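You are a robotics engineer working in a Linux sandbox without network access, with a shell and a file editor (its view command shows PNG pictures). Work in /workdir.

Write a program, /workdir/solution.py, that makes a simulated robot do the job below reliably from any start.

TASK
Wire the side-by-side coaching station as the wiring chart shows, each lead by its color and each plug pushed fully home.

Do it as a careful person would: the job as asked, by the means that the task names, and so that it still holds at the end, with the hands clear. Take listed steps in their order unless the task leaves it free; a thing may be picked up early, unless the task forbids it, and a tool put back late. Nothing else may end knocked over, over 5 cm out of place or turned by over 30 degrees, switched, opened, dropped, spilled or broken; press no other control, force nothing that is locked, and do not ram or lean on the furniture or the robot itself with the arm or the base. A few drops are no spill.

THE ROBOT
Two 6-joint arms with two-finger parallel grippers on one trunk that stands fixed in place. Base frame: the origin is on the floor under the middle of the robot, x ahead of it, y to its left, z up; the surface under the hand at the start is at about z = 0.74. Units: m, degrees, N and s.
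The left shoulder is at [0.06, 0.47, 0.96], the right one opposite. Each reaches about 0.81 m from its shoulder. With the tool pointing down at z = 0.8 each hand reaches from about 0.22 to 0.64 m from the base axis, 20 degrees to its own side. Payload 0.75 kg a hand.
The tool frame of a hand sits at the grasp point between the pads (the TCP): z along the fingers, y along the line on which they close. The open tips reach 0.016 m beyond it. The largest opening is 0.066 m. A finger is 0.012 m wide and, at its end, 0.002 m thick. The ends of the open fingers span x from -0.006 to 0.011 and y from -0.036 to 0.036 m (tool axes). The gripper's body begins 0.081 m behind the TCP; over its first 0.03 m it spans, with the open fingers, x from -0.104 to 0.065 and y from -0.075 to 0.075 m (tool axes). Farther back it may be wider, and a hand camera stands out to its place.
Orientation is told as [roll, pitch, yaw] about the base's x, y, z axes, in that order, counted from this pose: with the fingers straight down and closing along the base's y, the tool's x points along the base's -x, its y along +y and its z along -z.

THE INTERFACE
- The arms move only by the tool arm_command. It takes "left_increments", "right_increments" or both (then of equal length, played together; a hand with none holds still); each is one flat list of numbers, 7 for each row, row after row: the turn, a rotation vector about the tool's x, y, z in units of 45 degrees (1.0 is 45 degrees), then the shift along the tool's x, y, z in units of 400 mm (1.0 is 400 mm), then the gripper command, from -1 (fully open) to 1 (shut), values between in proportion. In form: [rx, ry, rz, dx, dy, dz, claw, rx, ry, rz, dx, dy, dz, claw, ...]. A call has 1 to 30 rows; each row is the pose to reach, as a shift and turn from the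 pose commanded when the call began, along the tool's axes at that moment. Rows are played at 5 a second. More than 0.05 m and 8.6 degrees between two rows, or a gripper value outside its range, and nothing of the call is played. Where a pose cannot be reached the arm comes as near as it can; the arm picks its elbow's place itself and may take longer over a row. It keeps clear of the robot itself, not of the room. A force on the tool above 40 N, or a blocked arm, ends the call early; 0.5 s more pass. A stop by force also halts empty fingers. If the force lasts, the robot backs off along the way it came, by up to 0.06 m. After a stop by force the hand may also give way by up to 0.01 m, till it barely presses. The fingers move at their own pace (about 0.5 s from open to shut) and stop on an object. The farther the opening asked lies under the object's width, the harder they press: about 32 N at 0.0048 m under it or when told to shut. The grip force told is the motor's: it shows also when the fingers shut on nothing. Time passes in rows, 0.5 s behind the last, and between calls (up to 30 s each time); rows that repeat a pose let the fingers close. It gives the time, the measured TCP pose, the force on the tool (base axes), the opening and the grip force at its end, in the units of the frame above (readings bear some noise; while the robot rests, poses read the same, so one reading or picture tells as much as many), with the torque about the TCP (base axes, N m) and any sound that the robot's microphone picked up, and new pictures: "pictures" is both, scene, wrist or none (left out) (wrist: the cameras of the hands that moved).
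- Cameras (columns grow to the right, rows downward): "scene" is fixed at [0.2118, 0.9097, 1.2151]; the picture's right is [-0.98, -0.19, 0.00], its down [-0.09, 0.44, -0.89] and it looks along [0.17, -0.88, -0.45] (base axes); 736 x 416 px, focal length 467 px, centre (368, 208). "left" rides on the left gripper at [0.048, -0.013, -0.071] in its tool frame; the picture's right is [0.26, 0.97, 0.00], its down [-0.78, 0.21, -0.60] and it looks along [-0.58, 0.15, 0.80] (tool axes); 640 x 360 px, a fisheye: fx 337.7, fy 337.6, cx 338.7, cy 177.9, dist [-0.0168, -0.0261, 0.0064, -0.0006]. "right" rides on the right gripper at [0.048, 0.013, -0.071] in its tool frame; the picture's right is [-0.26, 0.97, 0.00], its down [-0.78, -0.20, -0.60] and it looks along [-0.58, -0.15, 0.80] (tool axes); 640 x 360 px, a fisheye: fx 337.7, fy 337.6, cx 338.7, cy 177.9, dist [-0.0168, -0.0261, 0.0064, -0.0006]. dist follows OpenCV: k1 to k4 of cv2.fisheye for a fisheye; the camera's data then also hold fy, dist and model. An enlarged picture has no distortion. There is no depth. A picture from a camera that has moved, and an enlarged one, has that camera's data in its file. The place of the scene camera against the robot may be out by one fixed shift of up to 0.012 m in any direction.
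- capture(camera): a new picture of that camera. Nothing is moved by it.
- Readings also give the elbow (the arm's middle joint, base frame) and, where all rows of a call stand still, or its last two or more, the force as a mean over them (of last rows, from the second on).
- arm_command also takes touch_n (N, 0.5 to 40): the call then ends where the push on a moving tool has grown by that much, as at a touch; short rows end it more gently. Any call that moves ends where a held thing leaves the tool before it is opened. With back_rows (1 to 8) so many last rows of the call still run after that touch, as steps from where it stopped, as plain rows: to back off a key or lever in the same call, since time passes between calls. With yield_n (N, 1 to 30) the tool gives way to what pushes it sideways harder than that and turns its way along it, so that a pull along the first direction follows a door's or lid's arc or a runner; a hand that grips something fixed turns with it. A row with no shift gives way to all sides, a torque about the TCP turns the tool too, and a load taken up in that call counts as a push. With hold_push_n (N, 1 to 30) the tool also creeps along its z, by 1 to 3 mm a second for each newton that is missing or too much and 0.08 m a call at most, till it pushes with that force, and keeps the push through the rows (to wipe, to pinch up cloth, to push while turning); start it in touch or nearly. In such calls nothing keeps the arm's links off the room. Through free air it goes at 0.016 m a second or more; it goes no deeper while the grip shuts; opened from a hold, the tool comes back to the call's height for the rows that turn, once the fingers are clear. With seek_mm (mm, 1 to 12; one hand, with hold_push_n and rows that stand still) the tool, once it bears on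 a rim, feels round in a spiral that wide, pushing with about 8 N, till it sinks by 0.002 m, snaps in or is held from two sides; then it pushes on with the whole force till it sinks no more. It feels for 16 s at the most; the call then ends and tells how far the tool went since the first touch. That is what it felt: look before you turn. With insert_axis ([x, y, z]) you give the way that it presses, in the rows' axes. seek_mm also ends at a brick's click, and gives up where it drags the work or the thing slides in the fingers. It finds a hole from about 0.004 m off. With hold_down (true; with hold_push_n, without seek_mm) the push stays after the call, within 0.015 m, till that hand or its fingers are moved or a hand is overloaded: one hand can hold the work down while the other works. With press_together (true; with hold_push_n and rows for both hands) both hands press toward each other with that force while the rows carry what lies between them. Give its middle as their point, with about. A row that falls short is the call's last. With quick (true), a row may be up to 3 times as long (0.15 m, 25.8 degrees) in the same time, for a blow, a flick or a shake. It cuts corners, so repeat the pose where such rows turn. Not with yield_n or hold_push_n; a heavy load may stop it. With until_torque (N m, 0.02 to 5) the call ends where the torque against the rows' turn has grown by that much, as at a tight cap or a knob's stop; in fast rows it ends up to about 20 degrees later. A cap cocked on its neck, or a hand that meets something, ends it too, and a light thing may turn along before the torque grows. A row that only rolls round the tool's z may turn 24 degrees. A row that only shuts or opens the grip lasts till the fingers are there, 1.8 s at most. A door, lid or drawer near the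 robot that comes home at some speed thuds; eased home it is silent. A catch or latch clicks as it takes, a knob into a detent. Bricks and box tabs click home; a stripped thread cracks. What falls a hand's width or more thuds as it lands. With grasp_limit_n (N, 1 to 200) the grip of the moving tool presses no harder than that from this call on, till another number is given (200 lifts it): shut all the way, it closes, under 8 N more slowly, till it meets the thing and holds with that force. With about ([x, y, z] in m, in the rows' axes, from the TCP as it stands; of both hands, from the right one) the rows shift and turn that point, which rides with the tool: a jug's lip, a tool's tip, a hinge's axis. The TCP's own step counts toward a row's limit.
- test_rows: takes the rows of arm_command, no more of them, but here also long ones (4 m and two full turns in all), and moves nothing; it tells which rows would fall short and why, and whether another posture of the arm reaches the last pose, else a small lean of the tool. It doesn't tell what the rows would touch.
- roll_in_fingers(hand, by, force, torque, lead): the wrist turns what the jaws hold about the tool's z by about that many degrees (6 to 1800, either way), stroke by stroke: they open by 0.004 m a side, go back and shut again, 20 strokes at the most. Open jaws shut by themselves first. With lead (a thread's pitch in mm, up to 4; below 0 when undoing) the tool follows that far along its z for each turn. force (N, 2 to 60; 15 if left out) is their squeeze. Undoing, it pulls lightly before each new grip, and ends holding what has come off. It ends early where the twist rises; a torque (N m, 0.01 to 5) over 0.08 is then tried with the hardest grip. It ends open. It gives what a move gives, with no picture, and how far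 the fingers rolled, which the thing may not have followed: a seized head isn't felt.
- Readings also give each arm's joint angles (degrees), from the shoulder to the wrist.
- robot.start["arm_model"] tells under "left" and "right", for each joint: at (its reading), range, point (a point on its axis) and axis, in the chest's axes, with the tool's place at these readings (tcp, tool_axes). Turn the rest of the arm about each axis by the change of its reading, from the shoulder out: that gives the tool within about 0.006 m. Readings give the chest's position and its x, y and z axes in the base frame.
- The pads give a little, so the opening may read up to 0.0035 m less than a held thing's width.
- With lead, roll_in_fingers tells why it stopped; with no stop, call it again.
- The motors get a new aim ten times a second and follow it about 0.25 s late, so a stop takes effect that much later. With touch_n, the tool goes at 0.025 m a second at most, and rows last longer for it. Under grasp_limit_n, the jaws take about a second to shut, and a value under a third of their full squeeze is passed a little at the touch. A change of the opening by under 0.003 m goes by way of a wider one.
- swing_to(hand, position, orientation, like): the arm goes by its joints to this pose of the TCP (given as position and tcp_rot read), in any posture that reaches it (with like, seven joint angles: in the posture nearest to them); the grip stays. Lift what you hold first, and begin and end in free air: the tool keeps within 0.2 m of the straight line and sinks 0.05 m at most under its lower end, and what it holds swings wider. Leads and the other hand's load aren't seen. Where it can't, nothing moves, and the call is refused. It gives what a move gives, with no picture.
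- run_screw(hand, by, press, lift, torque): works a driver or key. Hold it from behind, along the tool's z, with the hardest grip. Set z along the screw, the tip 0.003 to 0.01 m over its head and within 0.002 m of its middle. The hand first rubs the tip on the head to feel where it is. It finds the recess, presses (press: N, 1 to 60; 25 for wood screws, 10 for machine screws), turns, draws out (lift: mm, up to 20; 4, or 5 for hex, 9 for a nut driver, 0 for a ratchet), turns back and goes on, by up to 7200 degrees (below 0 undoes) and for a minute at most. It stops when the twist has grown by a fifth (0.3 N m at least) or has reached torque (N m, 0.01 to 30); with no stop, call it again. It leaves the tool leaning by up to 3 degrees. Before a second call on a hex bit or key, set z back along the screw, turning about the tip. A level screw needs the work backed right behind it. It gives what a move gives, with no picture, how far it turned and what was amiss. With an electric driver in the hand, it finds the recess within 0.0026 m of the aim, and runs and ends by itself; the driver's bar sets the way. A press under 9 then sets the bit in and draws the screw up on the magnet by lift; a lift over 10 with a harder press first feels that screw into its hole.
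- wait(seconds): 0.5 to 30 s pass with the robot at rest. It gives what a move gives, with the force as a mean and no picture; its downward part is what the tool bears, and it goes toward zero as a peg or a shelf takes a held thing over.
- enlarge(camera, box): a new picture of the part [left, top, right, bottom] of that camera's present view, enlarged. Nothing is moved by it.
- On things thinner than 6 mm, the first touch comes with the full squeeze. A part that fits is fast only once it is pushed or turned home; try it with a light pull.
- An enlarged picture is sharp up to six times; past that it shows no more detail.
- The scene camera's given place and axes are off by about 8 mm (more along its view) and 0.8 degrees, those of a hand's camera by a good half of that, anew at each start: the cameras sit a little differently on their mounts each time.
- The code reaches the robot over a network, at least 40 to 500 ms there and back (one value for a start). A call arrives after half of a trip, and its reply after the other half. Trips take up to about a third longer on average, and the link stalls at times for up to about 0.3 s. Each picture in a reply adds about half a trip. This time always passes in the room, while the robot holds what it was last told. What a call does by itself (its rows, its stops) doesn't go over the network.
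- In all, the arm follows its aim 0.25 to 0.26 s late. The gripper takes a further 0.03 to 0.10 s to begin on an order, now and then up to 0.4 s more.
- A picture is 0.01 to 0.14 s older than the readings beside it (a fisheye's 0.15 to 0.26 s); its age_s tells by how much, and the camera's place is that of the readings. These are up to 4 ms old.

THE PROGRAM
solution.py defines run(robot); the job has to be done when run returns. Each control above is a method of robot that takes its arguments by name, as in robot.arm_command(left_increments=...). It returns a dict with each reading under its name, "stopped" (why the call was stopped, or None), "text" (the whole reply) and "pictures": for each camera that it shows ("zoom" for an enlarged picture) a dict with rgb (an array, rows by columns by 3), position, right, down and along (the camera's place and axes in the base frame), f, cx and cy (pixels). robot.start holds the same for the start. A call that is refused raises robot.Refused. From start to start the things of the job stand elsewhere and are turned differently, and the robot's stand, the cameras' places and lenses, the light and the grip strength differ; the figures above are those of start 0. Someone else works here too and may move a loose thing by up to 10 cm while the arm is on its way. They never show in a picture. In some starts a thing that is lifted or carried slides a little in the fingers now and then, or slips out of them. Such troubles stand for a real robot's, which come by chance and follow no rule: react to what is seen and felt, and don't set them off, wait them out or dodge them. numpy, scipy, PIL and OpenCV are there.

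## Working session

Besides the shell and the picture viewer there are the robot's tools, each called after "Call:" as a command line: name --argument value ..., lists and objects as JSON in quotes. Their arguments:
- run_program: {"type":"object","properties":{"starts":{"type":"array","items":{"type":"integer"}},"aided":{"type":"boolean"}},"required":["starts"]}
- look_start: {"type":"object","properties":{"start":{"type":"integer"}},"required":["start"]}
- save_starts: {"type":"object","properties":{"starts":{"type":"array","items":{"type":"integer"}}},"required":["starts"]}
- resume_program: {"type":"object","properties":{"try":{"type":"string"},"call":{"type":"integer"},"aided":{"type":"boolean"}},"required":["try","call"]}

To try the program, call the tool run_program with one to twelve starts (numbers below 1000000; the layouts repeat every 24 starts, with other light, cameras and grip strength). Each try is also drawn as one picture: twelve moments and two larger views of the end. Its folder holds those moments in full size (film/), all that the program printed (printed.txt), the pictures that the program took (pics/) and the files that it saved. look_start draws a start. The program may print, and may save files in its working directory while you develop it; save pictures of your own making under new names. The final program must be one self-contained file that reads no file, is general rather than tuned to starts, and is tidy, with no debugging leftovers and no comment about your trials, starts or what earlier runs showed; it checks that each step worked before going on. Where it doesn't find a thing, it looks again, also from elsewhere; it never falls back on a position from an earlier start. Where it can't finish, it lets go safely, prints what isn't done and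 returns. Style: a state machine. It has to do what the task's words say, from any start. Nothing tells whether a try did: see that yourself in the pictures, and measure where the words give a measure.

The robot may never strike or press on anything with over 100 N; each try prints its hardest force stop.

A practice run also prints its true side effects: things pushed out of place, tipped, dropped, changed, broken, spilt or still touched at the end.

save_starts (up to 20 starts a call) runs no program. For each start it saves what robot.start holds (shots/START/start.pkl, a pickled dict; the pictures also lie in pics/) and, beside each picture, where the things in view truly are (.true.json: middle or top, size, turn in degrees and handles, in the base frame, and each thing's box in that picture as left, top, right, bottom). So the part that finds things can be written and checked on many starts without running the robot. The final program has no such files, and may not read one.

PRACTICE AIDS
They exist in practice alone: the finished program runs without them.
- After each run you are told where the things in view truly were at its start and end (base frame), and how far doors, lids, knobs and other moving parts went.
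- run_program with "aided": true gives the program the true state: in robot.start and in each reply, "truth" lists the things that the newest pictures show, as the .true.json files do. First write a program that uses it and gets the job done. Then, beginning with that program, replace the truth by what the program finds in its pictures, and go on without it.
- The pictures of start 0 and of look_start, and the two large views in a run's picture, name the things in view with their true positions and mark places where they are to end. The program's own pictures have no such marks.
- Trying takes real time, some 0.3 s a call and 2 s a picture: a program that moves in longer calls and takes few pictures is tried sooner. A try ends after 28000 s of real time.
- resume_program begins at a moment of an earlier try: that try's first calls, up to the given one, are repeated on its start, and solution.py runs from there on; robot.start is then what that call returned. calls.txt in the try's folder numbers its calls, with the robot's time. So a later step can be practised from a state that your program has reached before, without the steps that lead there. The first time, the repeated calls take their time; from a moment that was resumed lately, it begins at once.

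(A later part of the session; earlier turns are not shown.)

```bash
cd /workdir; wc -l src/*; cat src/00_head.py src/05_dev.py src/10_models.py src/20_view.py
```

```text
    91 src/00_head.py
    47 src/05_dev.py
   121 src/10_models.py
   280 src/20_view.py
    88 src/30_station.py
    43 src/35_chart.py
   236 src/40_plugs.py
   121 src/50_kin.py
   239 src/60_arm.py
   296 src/70_plan.py
   461 src/80_job.py
  2023 total
"""Wires the side-by-side coaching station.

Lengths are in mm and angles in radians. The station's frame has its origin on the table under the
devices' common front face: x points into the sockets, y to the left and z up.
"""
from collections import Counter
from dataclasses import dataclass, replace
from functools import cached_property, lru_cache
from itertools import combinations, product

import cv2
import numpy as np
from scipy import ndimage
from scipy.spatial.transform import Rotation

DEG = np.pi / 180
X, Y, Z = np.eye(3)


# ---------------------------------------------------------------- geometry

def unit(v):
    return v / np.maximum(np.linalg.norm(v, axis=-1, keepdims=True), 1e-12)


def turn(rotvec):
    return Rotation.from_rotvec(rotvec).as_matrix()


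def rotvec(matrix):
    return Rotation.from_matrix(matrix).as_rotvec()


def wrap(angle):
    return (angle + np.pi) % (2 * np.pi) - np.pi


def grid(xs, ys, zs):
    return np.array(list(product(xs, ys, zs)), float)


class Pose:
    """A rigid transform: pose(points) maps points, a @ b chains two."""

    def __init__(self, R=np.eye(3), p=(0, 0, 0)):
        self.R, self.p = np.array(R, float), np.array(p, float)

    def __call__(self, points):
        return np.asarray(points) @ self.R.T + self.p

    def __matmul__(self, other):
        return Pose(self.R @ other.R, self(other.p))

    @property
    def inv(self):
        return Pose(self.R.T, -self.p @ self.R)

    @property
    def heading(self):
        return np.arctan2(self.R[1, 0], self.R[0, 0])

    def shifted(self, shift):
        return Pose(self.R, self.p + shift)

    def moved(self, step):
        """This pose after a step (turn, shift) along its own axes."""
        return self @ Pose(turn(step[:3]), step[3:])

    def step_to(self, other):
        return np.r_[rotvec(self.R.T @ other.R), (other.p - self.p) @ self.R]


def spread(turns, shifts):
    """Standard deviations of a step, from degrees and millimetres."""
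    return np.r_[np.broadcast_to(turns, 3) * DEG, np.broadcast_to(shifts, 3)]


def rounded_box(low, high, radius=0.0):
    """Points whose convex hull is a box with rounded edges."""
    low, high = np.array(low, float), np.array(high, float)
    signs = grid(*[(-1, 1)] * 3)[:, None]
    bulge = unit(grid(*[(0, 0.45, 1)] * 3)[1:]) if radius else np.zeros((1, 3))
    return ((low + high) / 2 + signs * ((high - low) / 2 - radius + radius * bulge)).reshape(-1, 3)


def lathe(*rings):
    """Points on rings (x, radius) round the x axis."""
    a = np.linspace(0, 2 * np.pi, 36, endpoint=False)
    return np.vstack([np.c_[np.full_like(a, x), r * np.cos(a), r * np.sin(a)] for x, r in rings])


#DEV{
import pickle as _pickle, time as _time, os as _os
np.set_printoptions(precision=2, suppress=True, linewidth=250)
_state = {"t": 0, "n": 0, "calls": 0}
def note(*a):
    line = "%6.1f " % _state["t"] + " ".join(str(np.round(x, 2)) if isinstance(x, (float, np.floating)) else str(x) for x in a)
    if _os.environ.get("NOTE"): print(line)
    elif "runs/" in _os.getcwd(): open("log.txt", "a").write(line + "\n")
def trace(arm, options):
    r = arm.reply; _state["t"] = r["t"]; _state["calls"] += 1
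    extra = [l for l in r["text"].split("\n") if not l.startswith(("left_", "right_", "left joints", "right joints", "chest", "t:", "stops so far"))]
    with open("trace.pkl", "ab") as f: _pickle.dump((arm.name, r["t"], arm.linkage.inverse(arm.aim, arm.q)[0], arm.q, arm.force, options, r["stopped"], arm.pose.R, arm.pose.p), f)
    note("  #%d" % _state["calls"], arm.name[0], arm.pose.p.round(1), "F", arm.force, "gap", arm.gap, options or "", " | ".join(extra)[:400])
def _things(truth): return (truth["things"] if isinstance(truth, dict) else truth) or []
def keep(arm, view, picture, truth):
    _state["n"] += 1; _state["calls"] += 1; view.number = _state["n"]
    told = camera_pose(picture) @ arm.told_mount.inv
    note("  #%d view" % _state["calls"], _state["n"], arm.name[0], "f", view.f, "drift", told.p - arm.reading.p)
    view.truth = [dict(t, at=arm.calibration.base(1000 * np.array(t["centre"]))) for t in _things(truth) if "plug" in t["name"]]
    _views.append((arm.name, view, arm.pose, arm.gap, arm.q))
    flush(3)
_views = []
def flush(left=0):
    while len(_views) > left:
        name, v, tool, gap, q = _views.pop(0)
        _pickle.dump(dict(name=name, png=cv2.imencode(".png", v.rgb)[1], hidden=cv2.imencode(".png", v.hidden)[1], f=v.f, cx=v.centre[0], cy=v.centre[1],
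                          pose=(v.pose.R, v.pose.p), tool=(tool.R, tool.p), gap=gap, q=q, truth=v.truth, marks=getattr(v, "marks", [])), open("view%03d.pkl" % v.number, "wb"))
def mark(views, colour, pose):
    for v in views: v.marks = getattr(v, "marks", []) + [(colour, pose.R, pose.p)]
TUNE = {}
DEV_LIMIT = 1100
DEV_STOP = None
DEV_REAL = 3600
import threading as _threading
def _watchdog(t0=_time.time()):
    while _time.time() - t0 < DEV_REAL: _threading.Event().wait(5)
    note("WATCHDOG"); _os._exit(3)
if "runs/" in _os.getcwd(): _threading.Thread(target=_watchdog, daemon=True).start()
def truth_note(tag, arm, pose, colour):
    truth = arm.reply.get("truth")
    note("pose", tag, pose.p, rotvec(pose.R) / DEG)
    if truth:
        things = [t for t in (truth["things"] if isinstance(truth, dict) else truth) if t["name"] == colour + " plug"]
        mid = pose(((SHAPES[colour].tip[0] - 36) / 2, 0, 0))
        for t in sorted(things, key=lambda t: np.linalg.norm(arm.calibration.base(1000 * np.array(t["centre"])) - mid))[:1]:
            note("TRUTH", tag, t["centre"], "err", arm.calibration.base(1000 * np.array(t["centre"])) - mid, "yaw", t.get("yaw"), "tilt", t.get("tilt"), t.get("foot_top_z"))
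#DEV}
# ---------------------------------------------------------------- what the things look like

@dataclass
class Part:
    """A convex piece of one colour."""
    colour: str
    points: np.ndarray

    def at(self, pose):
        return Part(self.colour, pose(self.points))


@dataclass(frozen=True)
class Socket:
    name: str
    y: float
    width: float
    height: float
    face: float = 0.25  # brightness of the face round it, as a share of its rim's

    @property
    def centre(self):
        return np.array([0.0, self.y, SOCKET_HEIGHT])


@dataclass(frozen=True)
class Shape:
    """A plug: its body lies behind x = 0, with the boot behind that, and its metal tip ahead."""
    width: float
    height: float
    tip: tuple  # length, width, height
    round: bool = False

    def fits(self, socket):
        return 0 < socket.width - self.tip[1] < 2 and 0 < socket.height - self.tip[2] < 2

    @lru_cache(maxsize=None)
    def parts(self, colour):
        length, radius = self.tip[0], self.width / 2
        boot = lathe((-BODY_LENGTH, 4.0), (-BODY_LENGTH - BOOT_LENGTH, 2.7))
        if self.round:
            pin = self.tip[1] / 2
            body = lathe((-BODY_LENGTH, radius - 0.5), (1 - BODY_LENGTH, radius), (0, radius))
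            tip = lathe((0, pin), *[(length - pin + pin * np.sin(a), pin * np.cos(a)) for a in (0, 0.6, 1.3)])
        else:
            body = rounded_box((-BODY_LENGTH, -radius, -self.height / 2), (0, radius, self.height / 2), 1.7)
            face = grid((0,), (-0.5, 0.5), (-0.5, 0.5)) * self.tip
            tip = np.vstack([face, face + (length - 1.5) * X, face - np.sign(face) * 0.8 * Z + length * X])
        return [Part(colour, body), Part(colour, boot), Part("metal", tip)]

    @cached_property
    def creases(self):
        """Places along the body's edges, each with the normals of the two faces that meet there."""
        middle, half = -BODY_LENGTH / 2 * X, np.array([BODY_LENGTH, self.width, self.height]) / 2 - 0.4
        if self.round:
            return np.array([(middle + (end + out) * half, end, out) for end in (-X, X) for out in lathe((0, 1))[::2]])
        edges = [(a, b, abs(np.cross(a, b))) for a, b in combinations((X, Y, Z, -X, -Y, -Z), 2)]
        return np.array([(middle + (a + b) * half + k * along, a, b) for a, b, along in edges
                         for k in np.arange(1.5 - along @ half, along @ half - 1, 2)])


class Cord(Shape):
    """A short piece of cable, which is found and gripped like a plug's body."""
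    creases = np.zeros((0, 3, 3))

    def parts(self, colour):
        return [Part(colour, lathe((-BODY_LENGTH, self.width / 2), (0, self.width / 2)))]


def device(colour, right, left, depth, desk=0.0):
    """A box on the table; `desk` is the height of a sloping top at its back."""
    points = rounded_box((0.2, right, 0), (depth, left, DEVICE_HEIGHT), 4.8)
    if desk:
        sides = (right + 1, left - 1)
        points = np.vstack([points, grid((1.2,), sides, (60,)), grid((depth - 1,), sides, (desk,))])
    return Part(colour, points)


TABLE_HEIGHT = 740.0
DEVICE_HEIGHT = 58.5
SOCKET_HEIGHT = 28.2
DEVICES = [device("green", 333.3, 398.7, 85), device("yellow", 238.3, 303.8, 85), device("black", 43.6, 208.4, 80),
           device("black", -134, 16, 120.4, 89.5), device("red", -254, -164, 80), device("white", -406.7, -281.3, 80.5)]
SOCKETS = [
    Socket("trainee amplifier LINE", 366, 4.5, 4.5),
    Socket("coach amplifier LINE", 271, 4.5, 4.5),
    Socket("splitter TRAINEE", 186, 4.5, 4.5),
    Socket("splitter COACH", 146, 4.5, 4.5),
    Socket("splitter RECORD", 106, 4.5, 4.5),
    Socket("splitter PHONE", 66, 13.1, 9.2),
    Socket("console AUDIO", -24, 13.1, 9.2),
    Socket("console NET", -94, 13.1, 9.2),
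    Socket("recorder INPUT", -188, 4.5, 4.5),
    Socket("recorder USB", -230, 13.4, 5.8),
    Socket("hub USB", -304, 13.4, 5.8, 1.0),
    Socket("hub VOICE", -344, 13.1, 9.2, 1.0),
    Socket("hub DATA", -384, 13.1, 9.2, 1.0),
]

BODY_LENGTH = 26.0
BOOT_LENGTH = 10.0
JACK = Shape(12, 12, (14, 3.5, 3.5), round=True)
MODULAR = Shape(15, 13, (13, 11.7, 8))
USB = Shape(16, 10, (9, 12, 4.5))
CORD = Cord(4, 4, (0, 0, 0), round=True)
CORD_LENGTH = 450.0
SHAPES = {"green": JACK, "yellow": JACK, "red": JACK, "black": MODULAR, "blue": MODULAR, "white": USB}

# One finger of the shut hand, in the tool's axes.
FINGER = np.vstack([grid((-1.5, 8.5), (0, 1.5), (16,)), grid((-21.7, 20.3), (5.7, 26.2), (-40,))])
KNUCKLE = np.vstack([grid((-15, 17), (3.9, 19), (-22,)), grid((-20, 32), (5.2, 30), (-35,)), grid((-26, 35), (6.7, 34), (-50,))])
CARRIAGE = grid((-20, 20), (6, 38), (-52, -75))
# The rest of the hand: its rail, the camera behind, the box ahead and the wrist.
HAND = [grid((-22, 30), (-58, 58), (-74, -102)), grid((43, 67), (-27, 27), (-64, -90)),
        grid((-104, -45), (-23, 23), (-100, -150)), grid((-30, 30), (-35, 35), (-100, -230))]


def fingers(gap, *pieces):
    return [Part("black", (piece + gap / 2 * Y) * (1, side, 1)) for piece in pieces for side in (-1, 1)]


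# ---------------------------------------------------------------- pictures

# The mix of red, green and blue that is high on each colour once the table is made grey.
COLOUR_MIX = {"green": (-1, 1, 0), "red": (1, -1, 0), "yellow": (0.3, 0.5, -0.8), "blue": (-0.6, 0, 0.6),
              "black": (-0.4, -0.4, 0), "white": (0, 0.3, 0.7), "metal": (0, 0.4, 0.6)}


def ramp(value, low, high):
    return np.clip((value - low) / (high - low), 0, 1)


def sample(image, uv, outside=0.0):
    """The image's values at pixel places of any array shape."""
    flat = np.asarray(uv, np.float32).reshape(-1, 2) - 0.5
    rows = np.resize(flat, (len(flat) // 1024 + 1, 1024, 2))
    values = cv2.remap(image, rows, None, cv2.INTER_LINEAR, borderValue=(outside,) * 4)
    return values.reshape(-1, *image.shape[2:])[:len(flat)].reshape(uv.shape[:-1] + image.shape[2:])


def doubled(u, v):
    """Vectors at twice the angle of these, which makes opposite ones alike."""
    return np.stack([u * u - v * v, 2 * u * v], axis=-1)


def colour_map(image, colour):
    """How much (0 to 1) each pixel of an image, in which the table reads 1, is of that colour."""
    r, g, b = np.moveaxis(np.log(image + 0.05), -1, 0)
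    if colour == "green":
        return ramp(g - r, 0.2, 0.5) * ramp(g - b, -0.15, 0.05)
    if colour == "red":
        return ramp(r - g, 0.3, 0.6)
    if colour == "yellow":
        return ramp(g - b, 0.3, 0.65) * ramp(abs(r - g - 0.1), 0.45, 0.3) * ramp(r, -0.7, -0.4)
    if colour == "blue":
        return ramp(b - r, 0.6, 1.0) * ramp(b - g, 0.1, 0.3)
    plain = ramp(abs(r - g + 0.05), 0.45, 0.25)
    if colour == "black":
        return ramp(r, -0.28, -0.62) * plain * ramp(b - r, 0.95, 0.65)
    return ramp(b, 0.1, 0.35) * ramp(g, -0.1, 0.1) * plain * ramp(b - r, 0.85, 0.6)


def remembered(method):
    """Has a view's method work out each of its maps only once."""
    def recall(view, key):
        if (method, key) not in view.maps:
            view.maps[method, key] = method(view, key)
        return view.maps[method, key]
    return recall


class View:
    """An undistorted picture with its camera's pose. `hidden` marks the robot in it, `built` the devices."""

    def __init__(self, picture, pose):
        self.rgb, self.pose, self.f = picture["rgb"], pose, picture["f"]
        self.centre = np.array([picture["cx"], picture["cy"]])
        self.hidden = self.built = np.zeros(self.rgb.shape[:2], np.uint8)
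        self.maps = {}

    @cached_property
    def bare(self):
        """The pixels that may show the bare table."""
        r, g, b = np.moveaxis(cv2.blur(self.rgb, (3, 3)) + np.float32(1), -1, 0)
        return (r > 1.05 * g) & (r < 1.45 * g) & (b > 0.5 * g) & (b < 0.92 * g) & (g > 60) & (self.hidden | self.built == 0)

    @cached_property
    def image(self):
        """The picture divided by the table's colour."""
        table = np.median(self.rgb[self.bare][::7], axis=0) if self.bare.sum() > 3000 else (165, 140, 100)
        return self.rgb / np.float32(table)

    @cached_property
    def even(self):
        """The image with the light on the table evened out."""
        light = self.image[..., 0]
        table = np.float32(self.bare & (light > 0.55) & (abs(self.image[..., 2] - light) < 0.15 * light))
        total, count = (abs(cv2.stackBlur(layer, (121, 121))) + 0.01 for layer in (light * table, table))
        return cv2.GaussianBlur(self.image, (0, 0), 0.7) * (count / total)[..., None]

    @remembered
    def slopes(self, blur):
        """How steeply the shade changes at each pixel, and which way: as a unit vector at twice that angle."""
        shade = cv2.GaussianBlur(np.log(self.image + 0.15), (0, 0), blur)
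        dx, dy = cv2.Sobel(shade, -1, 1, 0) / 8, cv2.Sobel(shade, -1, 0, 1) / 8
        ways = doubled(dx, dy).sum(axis=2)
        return np.linalg.norm(ways, axis=2) ** 0.5, unit(ways)

    @remembered
    def crisp_edges(self, width):
        strength, way = self.slopes(1.2)
        crisp = np.maximum(strength - cv2.GaussianBlur(strength, (0, 0), 2.5) - 0.3 * np.median(strength), 0) * (self.hidden == 0)
        return cv2.GaussianBlur(way * (crisp / (crisp + 0.012))[..., None], (0, 0), width) * (width + 0.5)

    @cached_property
    def soft_edges(self):
        strength, way = self.slopes(1.2)
        return cv2.GaussianBlur(way * ((self.hidden == 0) * strength ** 2 / (strength ** 2 + 0.0004))[..., None], (0, 0), 1.5)

    @remembered
    def likeness(self, colour):
        return np.float32(colour_map(self.even, colour))

    @remembered
    def tone(self, colour):
        """A map that steps up into a thing of that colour, in light and in shade."""
        if colour == "white":
            return 0.4 * self.likeness(colour) + 1.5 * np.log(np.minimum(self.even[..., 2], 1.5 * self.even[..., 0]) + 0.05)
        if colour == "black":
            return 0.4 * self.likeness(colour) - 0.9 * np.log(self.even[..., 0] + 0.05)
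        return self.likeness(colour)

    def project(self, points):
        local = self.pose.inv(points)
        return local[..., :2] / np.maximum(local[..., 2:], 1.0) * self.f + self.centre

    def pixels_per_mm(self, points):
        return self.f / np.maximum(self.pose.inv(points)[..., 2], 1.0)

    def apart(self, first, second):
        """How far apart two points seem from here."""
        return np.linalg.norm(self.project(first) - self.project(second)) / self.pixels_per_mm(first)

    def shows(self, points):
        return sample(self.hidden, self.project(points), 255) == 0

    def shows_well(self, points):
        """Which of these places on the table are in plain sight, near enough and not seen too flat."""
        detail = self.pixels_per_mm(points) * unit(self.pose.p - points)[..., 2]
        return (sample(self.hidden | self.built, self.project(points), 255) == 0) & (detail > 0.85)

    def hull(self, points):
        """Indices of the points that form the convex outline, and their pixel places."""
        uv = self.project(points)
        order = cv2.convexHull(uv.astype(np.float32), returnPoints=False).ravel()
        return order, uv[order]

    def cover(self, parts, margin):
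        """A mask of what the parts cover, and `margin` mm round it."""
        mask = np.zeros_like(self.hidden)
        for part in parts:
            if self.pose.inv(part.points)[:, 2].max() > 1.0:
                corners = np.int32(np.clip(self.hull(part.points)[1], -30000, 30000))
                width = 2 * margin * self.pixels_per_mm(part.points).min()
                cv2.fillConvexPoly(mask, corners, 255)
                cv2.polylines(mask, [corners], True, 255, int(np.clip(width, 1, 200)))
        return mask

    def on_level(self, uv, height):
        """The points at this height above the table that show at these pixels."""
        rays = np.c_[(uv - self.centre) / self.f, np.ones(len(uv))] @ self.pose.R.T
        return self.pose.p + rays * (height - self.pose.p[2]) / np.minimum(rays[:, 2:], -1e-3)

    def outline(self, parts, spacing):
        """For each part, its visible outline: points, and outward normals in the picture."""
        hulls = [self.hull(part.points) for part in parts]
        sides = [unit(np.roll(uv, -1, axis=0) - uv)[:, ::-1] * (1, -1) for _, uv in hulls]
        distances = [np.linalg.norm(part.points.mean(axis=0) - self.pose.p) for part in parts]
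        for i, (part, (order, _)) in enumerate(zip(parts, hulls)):
            corners = part.points[np.r_[order, order[0]]]
            if self.pose.inv(corners)[:, 2].min() < 5.0:
                continue
            scale = self.pixels_per_mm(corners.mean(axis=0))
            run = np.r_[0, np.cumsum(np.linalg.norm(np.diff(self.project(corners), axis=0), axis=1))]
            marks = np.arange(0.5 * spacing * scale, run[-1], spacing * scale)
            points = np.stack([np.interp(marks, run, corners[:, k]) for k in range(3)], axis=1)
            normals = sides[i][np.searchsorted(run, marks) - 1]
            keep = self.shows(points)
            for j, (_, uv) in enumerate(hulls):
                if j != i and (distances[j] < distances[i] or "metal" not in (part.colour, parts[j].colour)):
                    beyond = self.project(points) @ sides[j].T - np.sum(uv * sides[j], axis=1)
                    keep &= beyond.max(axis=1) > 0.3 * scale
            if keep.any():
                yield part.colour, points[keep], normals[keep]

    def planes(self, uv, normals):
        """The planes through the camera that show as lines through uv with these normals."""
        tilt = -np.sum((uv - self.centre) * normals, axis=1) / self.f
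        across = unit(np.c_[normals, tilt]) @ self.pose.R.T
        return np.c_[across, across @ self.pose.p]

    def edge_clues(self, parts, spacing, reach):
        """Rows (point, plane, weight): each outline point lies in the plane of the edge found by it."""
        clues = [np.zeros((0, 8))]
        for colour, points, normals in self.outline(parts, spacing):
            span = max(reach * self.pixels_per_mm(points).mean(), 2.5)
            step = max(0.5, span / 20)
            offsets = np.arange(-np.ceil(span / step) - 4, np.ceil(span / step) + 5) * step
            uv = self.project(points)
            lines = uv[:, None] + offsets[:, None] * normals[:, None]
            beside = normals[:, None, ::-1] * (1, -1)
            strips = np.mean([sample(self.image, lines + k * beside) for k in (-2, -1, 0, 1, 2)], axis=0)
            slope = -ndimage.gaussian_filter1d(strips @ COLOUR_MIX[colour], 1.5, axis=1, order=1)
            if colour == "metal":
                slope = abs(slope)
            slope *= 1 - ndimage.maximum_filter1d(sample(self.hidden, lines, 255), 9, axis=1) / 255
            slope /= strips.mean(axis=(1, 2))[:, None] + 0.2
            crest = (slope >= np.roll(slope, 1, 1)) & (slope > np.roll(slope, -1, 1)) & (abs(offsets) <= span)
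            score = np.sqrt(np.maximum(slope, 0)) * crest * np.exp(-0.7 * (offsets / span) ** 2)
            rows, best = np.arange(len(uv)), np.clip(score.argmax(axis=1), 1, len(offsets) - 2)
            before, peak, after = (slope[rows, best + k] for k in (-1, 0, 1))
            found = offsets[best] + step * 0.5 * (after - before) / np.maximum(2 * peak - before - after, 1e-6)
            weight = ramp(peak, 0.005, 0.025) * crest[rows, best]
            found = np.where(weight > 0, found, 0)
            clues.append(np.c_[points, self.planes(uv + found[:, None] * normals, normals), weight])
        return np.vstack(clues)


def misfit(clues):
    return np.sum(clues[:, :3] * clues[:, 3:6], axis=1) - clues[:, 6]


def solve_pose(clues, pose, prior, sigma, noise):
    """Moves a thing, whose points the clues give at `pose`, onto their planes: (pose, covariance)."""
    local, across = pose.inv(clues[:, :3]), clues[:, 3:6]
    for loose in (4, 2, 1, 1, 1):
        miss = np.sum(pose(local) * across, axis=1) - clues[:, 6]
        weight = clues[:, 7] / (1 + (miss / (2 * noise * loose)) ** 2) ** 2 / (3 * noise) ** 2
        slopes = np.c_[np.cross(local, across @ pose.R), across @ pose.R]
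        covariance = np.linalg.inv(slopes.T * weight @ slopes + np.diag(sigma ** -2))
        pose = pose.moved(covariance @ (pose.step_to(prior) / sigma ** 2 - slopes.T @ (weight * miss)))
    return pose, covariance


class Match:
    """Scores steps from a pose: each part's colour inside its outline and not outside, and edges along it."""

    def __init__(self, view, parts, pose, depths, spacing):
        self.view, self.pose, self.colours = view, pose, []
        points, normals = [np.zeros((0, 3))], [np.zeros((0, 2))]
        for colour, rim, across in view.outline([part.at(pose) for part in parts], spacing):
            points.append(rim)
            normals.append(across)
            if colour != "metal":
                out = view.planes(view.project(rim), across)[:, :3]
                inner, outer = (pose.inv(np.vstack([rim + side * d * out for d in depths])) for side in (-1, 1))
                self.colours.append((colour, inner, outer))
        self.rim, self.ways, self.layers = pose.inv(np.vstack(points)), doubled(*np.vstack(normals).T), len(depths)
        self.edges = view.crisp_edges(int(np.clip(0.6 * depths[0] * view.pixels_per_mm(pose.p), 1, 8)))
        self.full_marks = 2 * max(len(self.rim), 12)

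    def contrast(self, colour, inner, outer):
        return sample(self.view.likeness(colour), inner) - sample(self.view.likeness(colour), outer)

    def marks(self, pixels):
        total = np.sum(np.minimum(np.sum(sample(self.edges, pixels(self.rim)) * self.ways, axis=2), 1), axis=1)
        for colour, *pair in self.colours:
            inner, outer = map(pixels, pair)
            seen = sample(self.view.hidden, inner, 255) | sample(self.view.hidden, outer, 255) == 0
            total += np.sum(self.contrast(colour, inner, outer) * seen, axis=1) / self.layers
        return total

    def scores(self, steps):
        turns = np.swapaxes(turn(steps[:, :3]), 1, 2)
        return self.marks(lambda points: self.view.project(self.pose(points @ turns + steps[:, None, 3:]))) / self.full_marks

    def search(self, sigma, tries, shrinks=(0.4, 0.3, 0.2, 0.12, 0.07, 0.04), leash=0.0):
        """The best pose that a narrowing random search finds, and its score. A step of one sigma costs `leash`."""
        def rated(steps):
            return self.scores(steps) - leash * np.linalg.norm(steps / (sigma + 1e-9), axis=1)

        random = np.random.default_rng(0)
        steps = random.normal(size=(tries, 6)) * sigma
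        for shrink in shrinks:
            best = steps[np.argsort(-rated(steps))[:10]]
            near = np.repeat(best, max(tries // 80, 6), axis=0)
            steps = np.vstack([best, near + random.normal(size=near.shape) * sigma * shrink])
        scores = rated(steps)
        return self.pose.moved(steps[scores.argmax()]), scores.max()


def fit_pose(views, parts, pose, prior, sigma, reaches, spacing):
    """Fits a thing's outline to the edges in the views: (pose, covariance, share of outline found)."""
    for reach in reaches:
        placed = [part.at(pose) for part in parts]
        clues = np.vstack([view.edge_clues(placed, spacing, reach) for view in views])
        pose, covariance = solve_pose(clues, pose, prior, sigma, reach / 6)
    found = np.sum(np.minimum(2 * clues[:, 7], 1) * (abs(misfit(clues)) < reach / 2))
    return pose, covariance, found / max(len(clues), 10)
```

```bash
cd /workdir; cat src/40_plugs.py
```

```text
# ---------------------------------------------------------------- finding the plugs

@dataclass(eq=False)
class Plug:
    colour: str
    pose: Pose
    score: float = 1.0
    shape: Shape = None

    def __post_init__(self):
        self.shape = self.shape or SHAPES[self.colour]

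    @property
    def parts(self):
        return self.shape.parts(self.colour)

    @property
    def middle(self):
        return self.pose(-BODY_LENGTH / 2 * X)

    @property
    def pitch(self):
        return -np.arcsin(self.pose.R[2, 0])

    @property
    def reversed(self):
        return replace(self, pose=self.pose @ Pose(turn(np.pi * Z), -BODY_LENGTH * X))

    @property
    def roll(self):
        """How far it is rolled from lying flat, either face up."""
        return 0.0 if self.shape.round else wrap(2 * np.arctan2(*self.pose.R[2, 1:])) / 2

    @property
    def points(self):
        return self.pose(np.vstack([part.points for part in self.parts]))

    @property
    def across(self):
        return self.span(self.footprint.R[:, 1])

    @property
    def footprint(self):
        """The upright frame on the table under the plug."""
        return Pose(turn(self.pose.heading * Z), self.pose.p * (1, 1, 0))

    def span(self, direction):
        return np.ptp(self.parts[0].points @ (direction @ self.pose.R))

    def placed(self, R, middle):
        return replace(self, pose=Pose(R, middle + R[:, 0] * BODY_LENGTH / 2))

    def is_at(self, other, within):
        return self.colour == other.colour and np.linalg.norm(self.middle - other.middle) < within


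class PlugMatch(Match):
    """A match that also counts the edges between a plug's faces, and gives more for explaining a longer outline."""

    def __init__(self, view, plug, frame, depths=(0.8, 2), spacing=2):
        parts = [part.at(plug.pose) for part in plug.parts]
        super().__init__(view, [part.at(frame.inv) for part in parts], frame, depths, spacing)
        places, first, second = np.moveaxis(plug.shape.creases[::spacing // 2] @ plug.pose.R.T, 1, 0)
        places = places + plug.pose.p
        toward = unit(view.pose.p - places)
        seen = np.minimum(np.sum(first * toward, axis=1), np.sum(second * toward, axis=1)) > 0.2
        along = unit(view.project(places + np.cross(first, second)) - view.project(places))
        self.creases, self.crease_ways = frame.inv(places[seen]), -doubled(*along[seen].T)
        self.full_marks = len(self.rim) + len(self.creases) / 2 + 100 / spacing

    def contrast(self, colour, inner, outer):
        return np.clip(sample(self.view.tone(colour), inner) - sample(self.view.tone(colour), outer), 0, 0.7)

    def marks(self, pixels):
        return super().marks(pixels) + np.sum(sample(self.view.soft_edges, pixels(self.creases)) * self.crease_ways, axis=(1, 2))


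def fitted(view, plug, sigma, tries=200, shrinks=(0.5, 0.3), leash=0.0, axes=None):
    """The plug where it fits the view best, a step of about `sigma` away along its own axes or along these."""
    frame = Pose(plug.pose.R if axes is None else axes, plug.middle)
    pose, score = PlugMatch(view, plug, frame).search(sigma, tries, shrinks, leash)
    return replace(plug, pose=pose @ frame.inv @ plug.pose, score=score)


def thick_spots(view, colour):
    """Places on the table where something of that colour is about as thick as a plug."""
    mask = np.uint8((view.likeness(colour) > 0.5) & (view.hidden | view.built == 0))
    mask = cv2.morphologyEx(mask, cv2.MORPH_CLOSE, np.ones((3, 3)))
    depth = cv2.GaussianBlur(cv2.distanceTransform(mask, cv2.DIST_L2, 5), (0, 0), 1.0)
    rows, columns = np.nonzero((depth == ndimage.maximum_filter(depth, 9)) & (depth > 2))
    places, spots = view.on_level(np.c_[columns, rows] + 0.5, 6.0), []
    radii = (depth[rows, columns] + 0.5) / view.pixels_per_mm(places)
    for i in np.argsort(abs(radii - 7)):
        apart = all(np.linalg.norm(places[i] - spot) > 12 for spot in spots)
        if 3.4 < radii[i] < 15 and apart and -310 < places[i, 0] < 110 and view.shows_well(places[i]):
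            spots.append(places[i])
    return spots[:10]


def judged(view, plug):
    """The plug with its score marked down for gaps in its body, for its own colour ahead of it and for no cable behind it."""
    unseen = view.hidden | view.built
    behind = unseen | view.cover([plug.parts[0].at(plug.pose)], 0.5)

    def share(points, mask, otherwise):
        uv = view.project(plug.pose(points))
        seen = sample(mask, uv, 255) == 0
        return np.max((np.sum(sample(view.likeness(plug.colour), uv) * seen, axis=-1) + otherwise) / (seen.sum(axis=-1) + 1))

    def fan(start, lengths, pitches, swing):
        bends = turn(grid((0,), pitches, range(-swing, swing + 1, 5)) * DEG)
        return start * X + np.outer(lengths, X) @ np.swapaxes(bends, 1, 2)

    body = share(grid(range(-23, -2, 2), (-3, 0, 3), (-2, 2)), unseen, 0.8)
    ahead = share(fan(0, range(12 if plug.colour == "white" else 7, 26, 2), (0,), 5), behind, 0)
    tail = share(fan(-BODY_LENGTH - BOOT_LENGTH, range(-15, -2), (-25, 0, 25), 45), behind, 0.8)
    gaps = 0.1 * (1 - body) - 0.08 if plug.colour in ("black", "white") else 0.4 * (1 - body)
    return replace(plug, score=plug.score - gaps - 0.25 * ahead - 0.2 * (1 - tail))


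def slid(view, plug):
    """The plug, shifted and turned a little on the table to where it fits the view best."""
    return fitted(view, plug, spread((0, 0, 4), (2.5, 1.2, 0)), 160, (0.5, 0.3, 0.15), axes=plug.footprint.R)


def clearest(plugs):
    return sorted(plugs, key=lambda plug: -plug.score)


def laid(view, plug, heading, pitch, roll):
    """The plug turned so and resting on the table, at the same place in the view."""
    plug = plug.placed(turn(heading * Z) @ turn(pitch * Y) @ turn(roll * X), plug.middle)
    return plug.placed(plug.pose.R, view.on_level(view.project([plug.middle]), plug.middle[2] - plug.points[:, 2].min())[0])


def plug_at(view, colour, spot):
    """The plug that, lying flat or on its side at about this spot, fits the view best."""
    plug, guesses = Plug(colour, Pose()).placed(np.eye(3), spot), []
    rolls = (0, np.pi / 2) if plug.shape is USB else (0,)
    for heading, roll in product(np.arange(0, 360, 20) * DEG, rolls):
        guess = laid(view, plug, heading, 0, roll)
        frame = Pose(guess.footprint.R, guess.middle)
        pose, score = PlugMatch(view, guess, frame, (2,), 4).search(spread((0, 0, 6), (5, 2, 0)), 100, (0.4,))
        guesses.append(Plug(colour, pose @ frame.inv @ guess.pose, score))
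    plugs = clearest(slid(view, guess) for guess in clearest(guesses)[:2 * len(rolls) + 1])
    return clearest(judged(view, plug) for plug in plugs + [slid(view, plugs[0].reversed)])[0]


def lying_plug(view, plug):
    """The plug as a close view shows it: flat on the table, or else tilted and rolled as its cable holds it."""
    rolls = (0,) if plug.shape.round else (0, 45, 90, 135)
    guesses = [slid(view, laid(view, plug, plug.pose.heading, pitch * DEG, roll * DEG))
               for pitch, roll in product((0, 14, 28, -14, -28), rolls)]
    flat = fitted(view, slid(view, guesses[0]), spread((0, 0, 1), (0.5, 0.3, 0)))
    sigma = spread((0 if plug.shape.round else 10, 4, 2), (1.5, 0.6, 1.5))
    free = clearest(fitted(view, fitted(view, guess, sigma), 0.4 * sigma) for guess in clearest(guesses)[:4])[0]
    TUNE["last"] = flat, free; note("    lying", flat.score, free.score, free.pitch / DEG, free.roll / DEG, free.middle[2])  #DEV
    alike = abs(free.pitch) < 5 * DEG and abs(free.roll) < 15 * DEG and free.middle[2] < flat.middle[2] + 4
    return flat if alike or flat.score > free.score - 0.04 else free


def find_plugs(view, colour):
    """The plugs of that colour that lie on the table in this view, the clearest first."""
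    plugs = []
    for plug in clearest(plug_at(view, colour, spot) for spot in thick_spots(view, colour)):
        whole = view.shows(plug.pose(np.outer((-BODY_LENGTH - BOOT_LENGTH, -BODY_LENGTH / 2, 6), X))).all()
        if whole and plug.score > TUNE.get("least", 0.39) and not any(plug.is_at(other, 12) for other in plugs):
            plugs.append(plug)
    return plugs


def crossed_by_cable(view, plug):
    """Whether another lead lies across the front half of the plug."""
    places = grid(range(-10, plug.shape.tip[0] + 1), (0,), (plug.upright / 2,))[:, None, None]
    wings = grid(range(-10, 11, 2), (plug.across / 2 + 4,), (0,))[:, None] * np.linspace(-1, 1, 7)[:, None]
    uv = view.project(Pose(plug.footprint.R, plug.pose.p)(places + wings))
    return any(sample(view.likeness(colour), uv).min(axis=2).max() > 0.6 for colour in SHAPES if colour != plug.colour)


def refit(view, plug, sigma):
    """The plug fitted closely to the view, given that it is off by a step of about `sigma`."""
    return fitted(view, plug, sigma, 1000, (0.4, 0.3, 0.2, 0.12, 0.07), 0.02)


def sharpened(view, plug, sigma):
    """The plug with its outline drawn onto the very edges."""
    frame = Pose(plug.pose.R, plug.middle)
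    within = frame.inv @ plug.pose
    return replace(plug, pose=fit_pose([view], [part.at(within) for part in plug.parts], frame, frame, sigma, (1.0, 0.6), 1)[0] @ within)


def held_plug(view, plug, margin):
    """The plug as the view shows it in the fingers: about as believed, unless another way fits better by this margin."""
    kept, guesses = refit(view, plug, spread((0, 2, 1), (1.5, 0.4, 0.8))), []
    nearer = plug.pose.R @ unit(plug.pose.inv(view.pose.p) * (1, 0, 1))
    for pitch, depth in product((0, 14, 28, -14, -28, -45, -62), (0, -4, 4)):
        guess = plug.placed(plug.pose.R @ turn(pitch * DEG * Y), plug.middle + depth * nearer)
        guesses.append(fitted(view, guess, spread((0, 0, 1), (4, 0.4, 2)), 160))
    sigma = spread((0, 4, 1), (1.5, 0.3, 1.5))
    slipped = clearest(fitted(view, fitted(view, guess, sigma), 0.4 * sigma) for guess in clearest(guesses)[:3])[0]
    TUNE["last"] = kept, slipped; note("    fits", kept.score, slipped.score, plug.pose.step_to(slipped.pose) / spread(1, 1))  #DEV
    return sharpened(view, slipped if slipped.score > kept.score + margin else kept, spread((0.1, 2, 1.5), (2, 0.4, 0.7)))


def seated_plug(view, socket, colour):
    """The plug as the view shows it in or just in front of this socket; its score is low if there is none."""
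    plug = refit(view, Plug(colour, Pose(p=socket.centre - 2 * X)), spread((0, 1.5, 1), (5, 0.6, 0.6)))
    mark([view], colour, plug.pose); note("seat", plug.score, plug.pose.p - socket.centre, socket.name)  #DEV
    return plug


def follow_cord(view, plug):
    """Places 5 mm apart along a plug's cable, taken to lie on the table, as far as the view shows it."""
    boot, place = view.on_level(view.project(plug.pose(np.outer((-BODY_LENGTH, -BODY_LENGTH - BOOT_LENGTH), X))), 2.0)
    heading, path, blind = np.arctan2(*(place - boot)[1::-1]), [place], 0
    bends, likeness = np.radians(np.arange(-40, 41, 4)), view.likeness(plug.colour) * (view.hidden == 0)
    while len(path) < CORD_LENGTH / 5 and blind < 6:
        ways = turn(np.outer(heading + bends, Z))
        lines = path[-1] + grid(range(2, 13), (-5, 0, 5), (0,)) @ np.swapaxes(ways, 1, 2)
        right, middle, left = np.moveaxis(sample(likeness, view.project(lines)).reshape(len(bends), -1, 3), 2, 0)
        scores = np.mean(middle - 0.7 * np.minimum(left, right) - 0.15 * (left + right), axis=1) - 0.2 * abs(bends)
        blind = 0 if scores.max() > 0.25 else blind + 1
        heading += bends[scores.argmax()]
        path.append(path[-1] + 5 * ways[scores.argmax(), :, 0])
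    return np.array(path[:len(path) - blind])


def cord_pieces(path, colour):
    """The straight pieces of a cable, heading toward the path's start, with their distances from it."""
    for i in range(3, len(path) - 3):
        chord = path[i - 3] - path[i + 3]
        if np.linalg.norm(chord) > 28.5:
            pose = Pose(turn(np.arctan2(chord[1], chord[0]) * Z), path[i] + unit(chord) * BODY_LENGTH / 2)
            yield 5.0 * i, Plug(colour, pose, shape=CORD)
```

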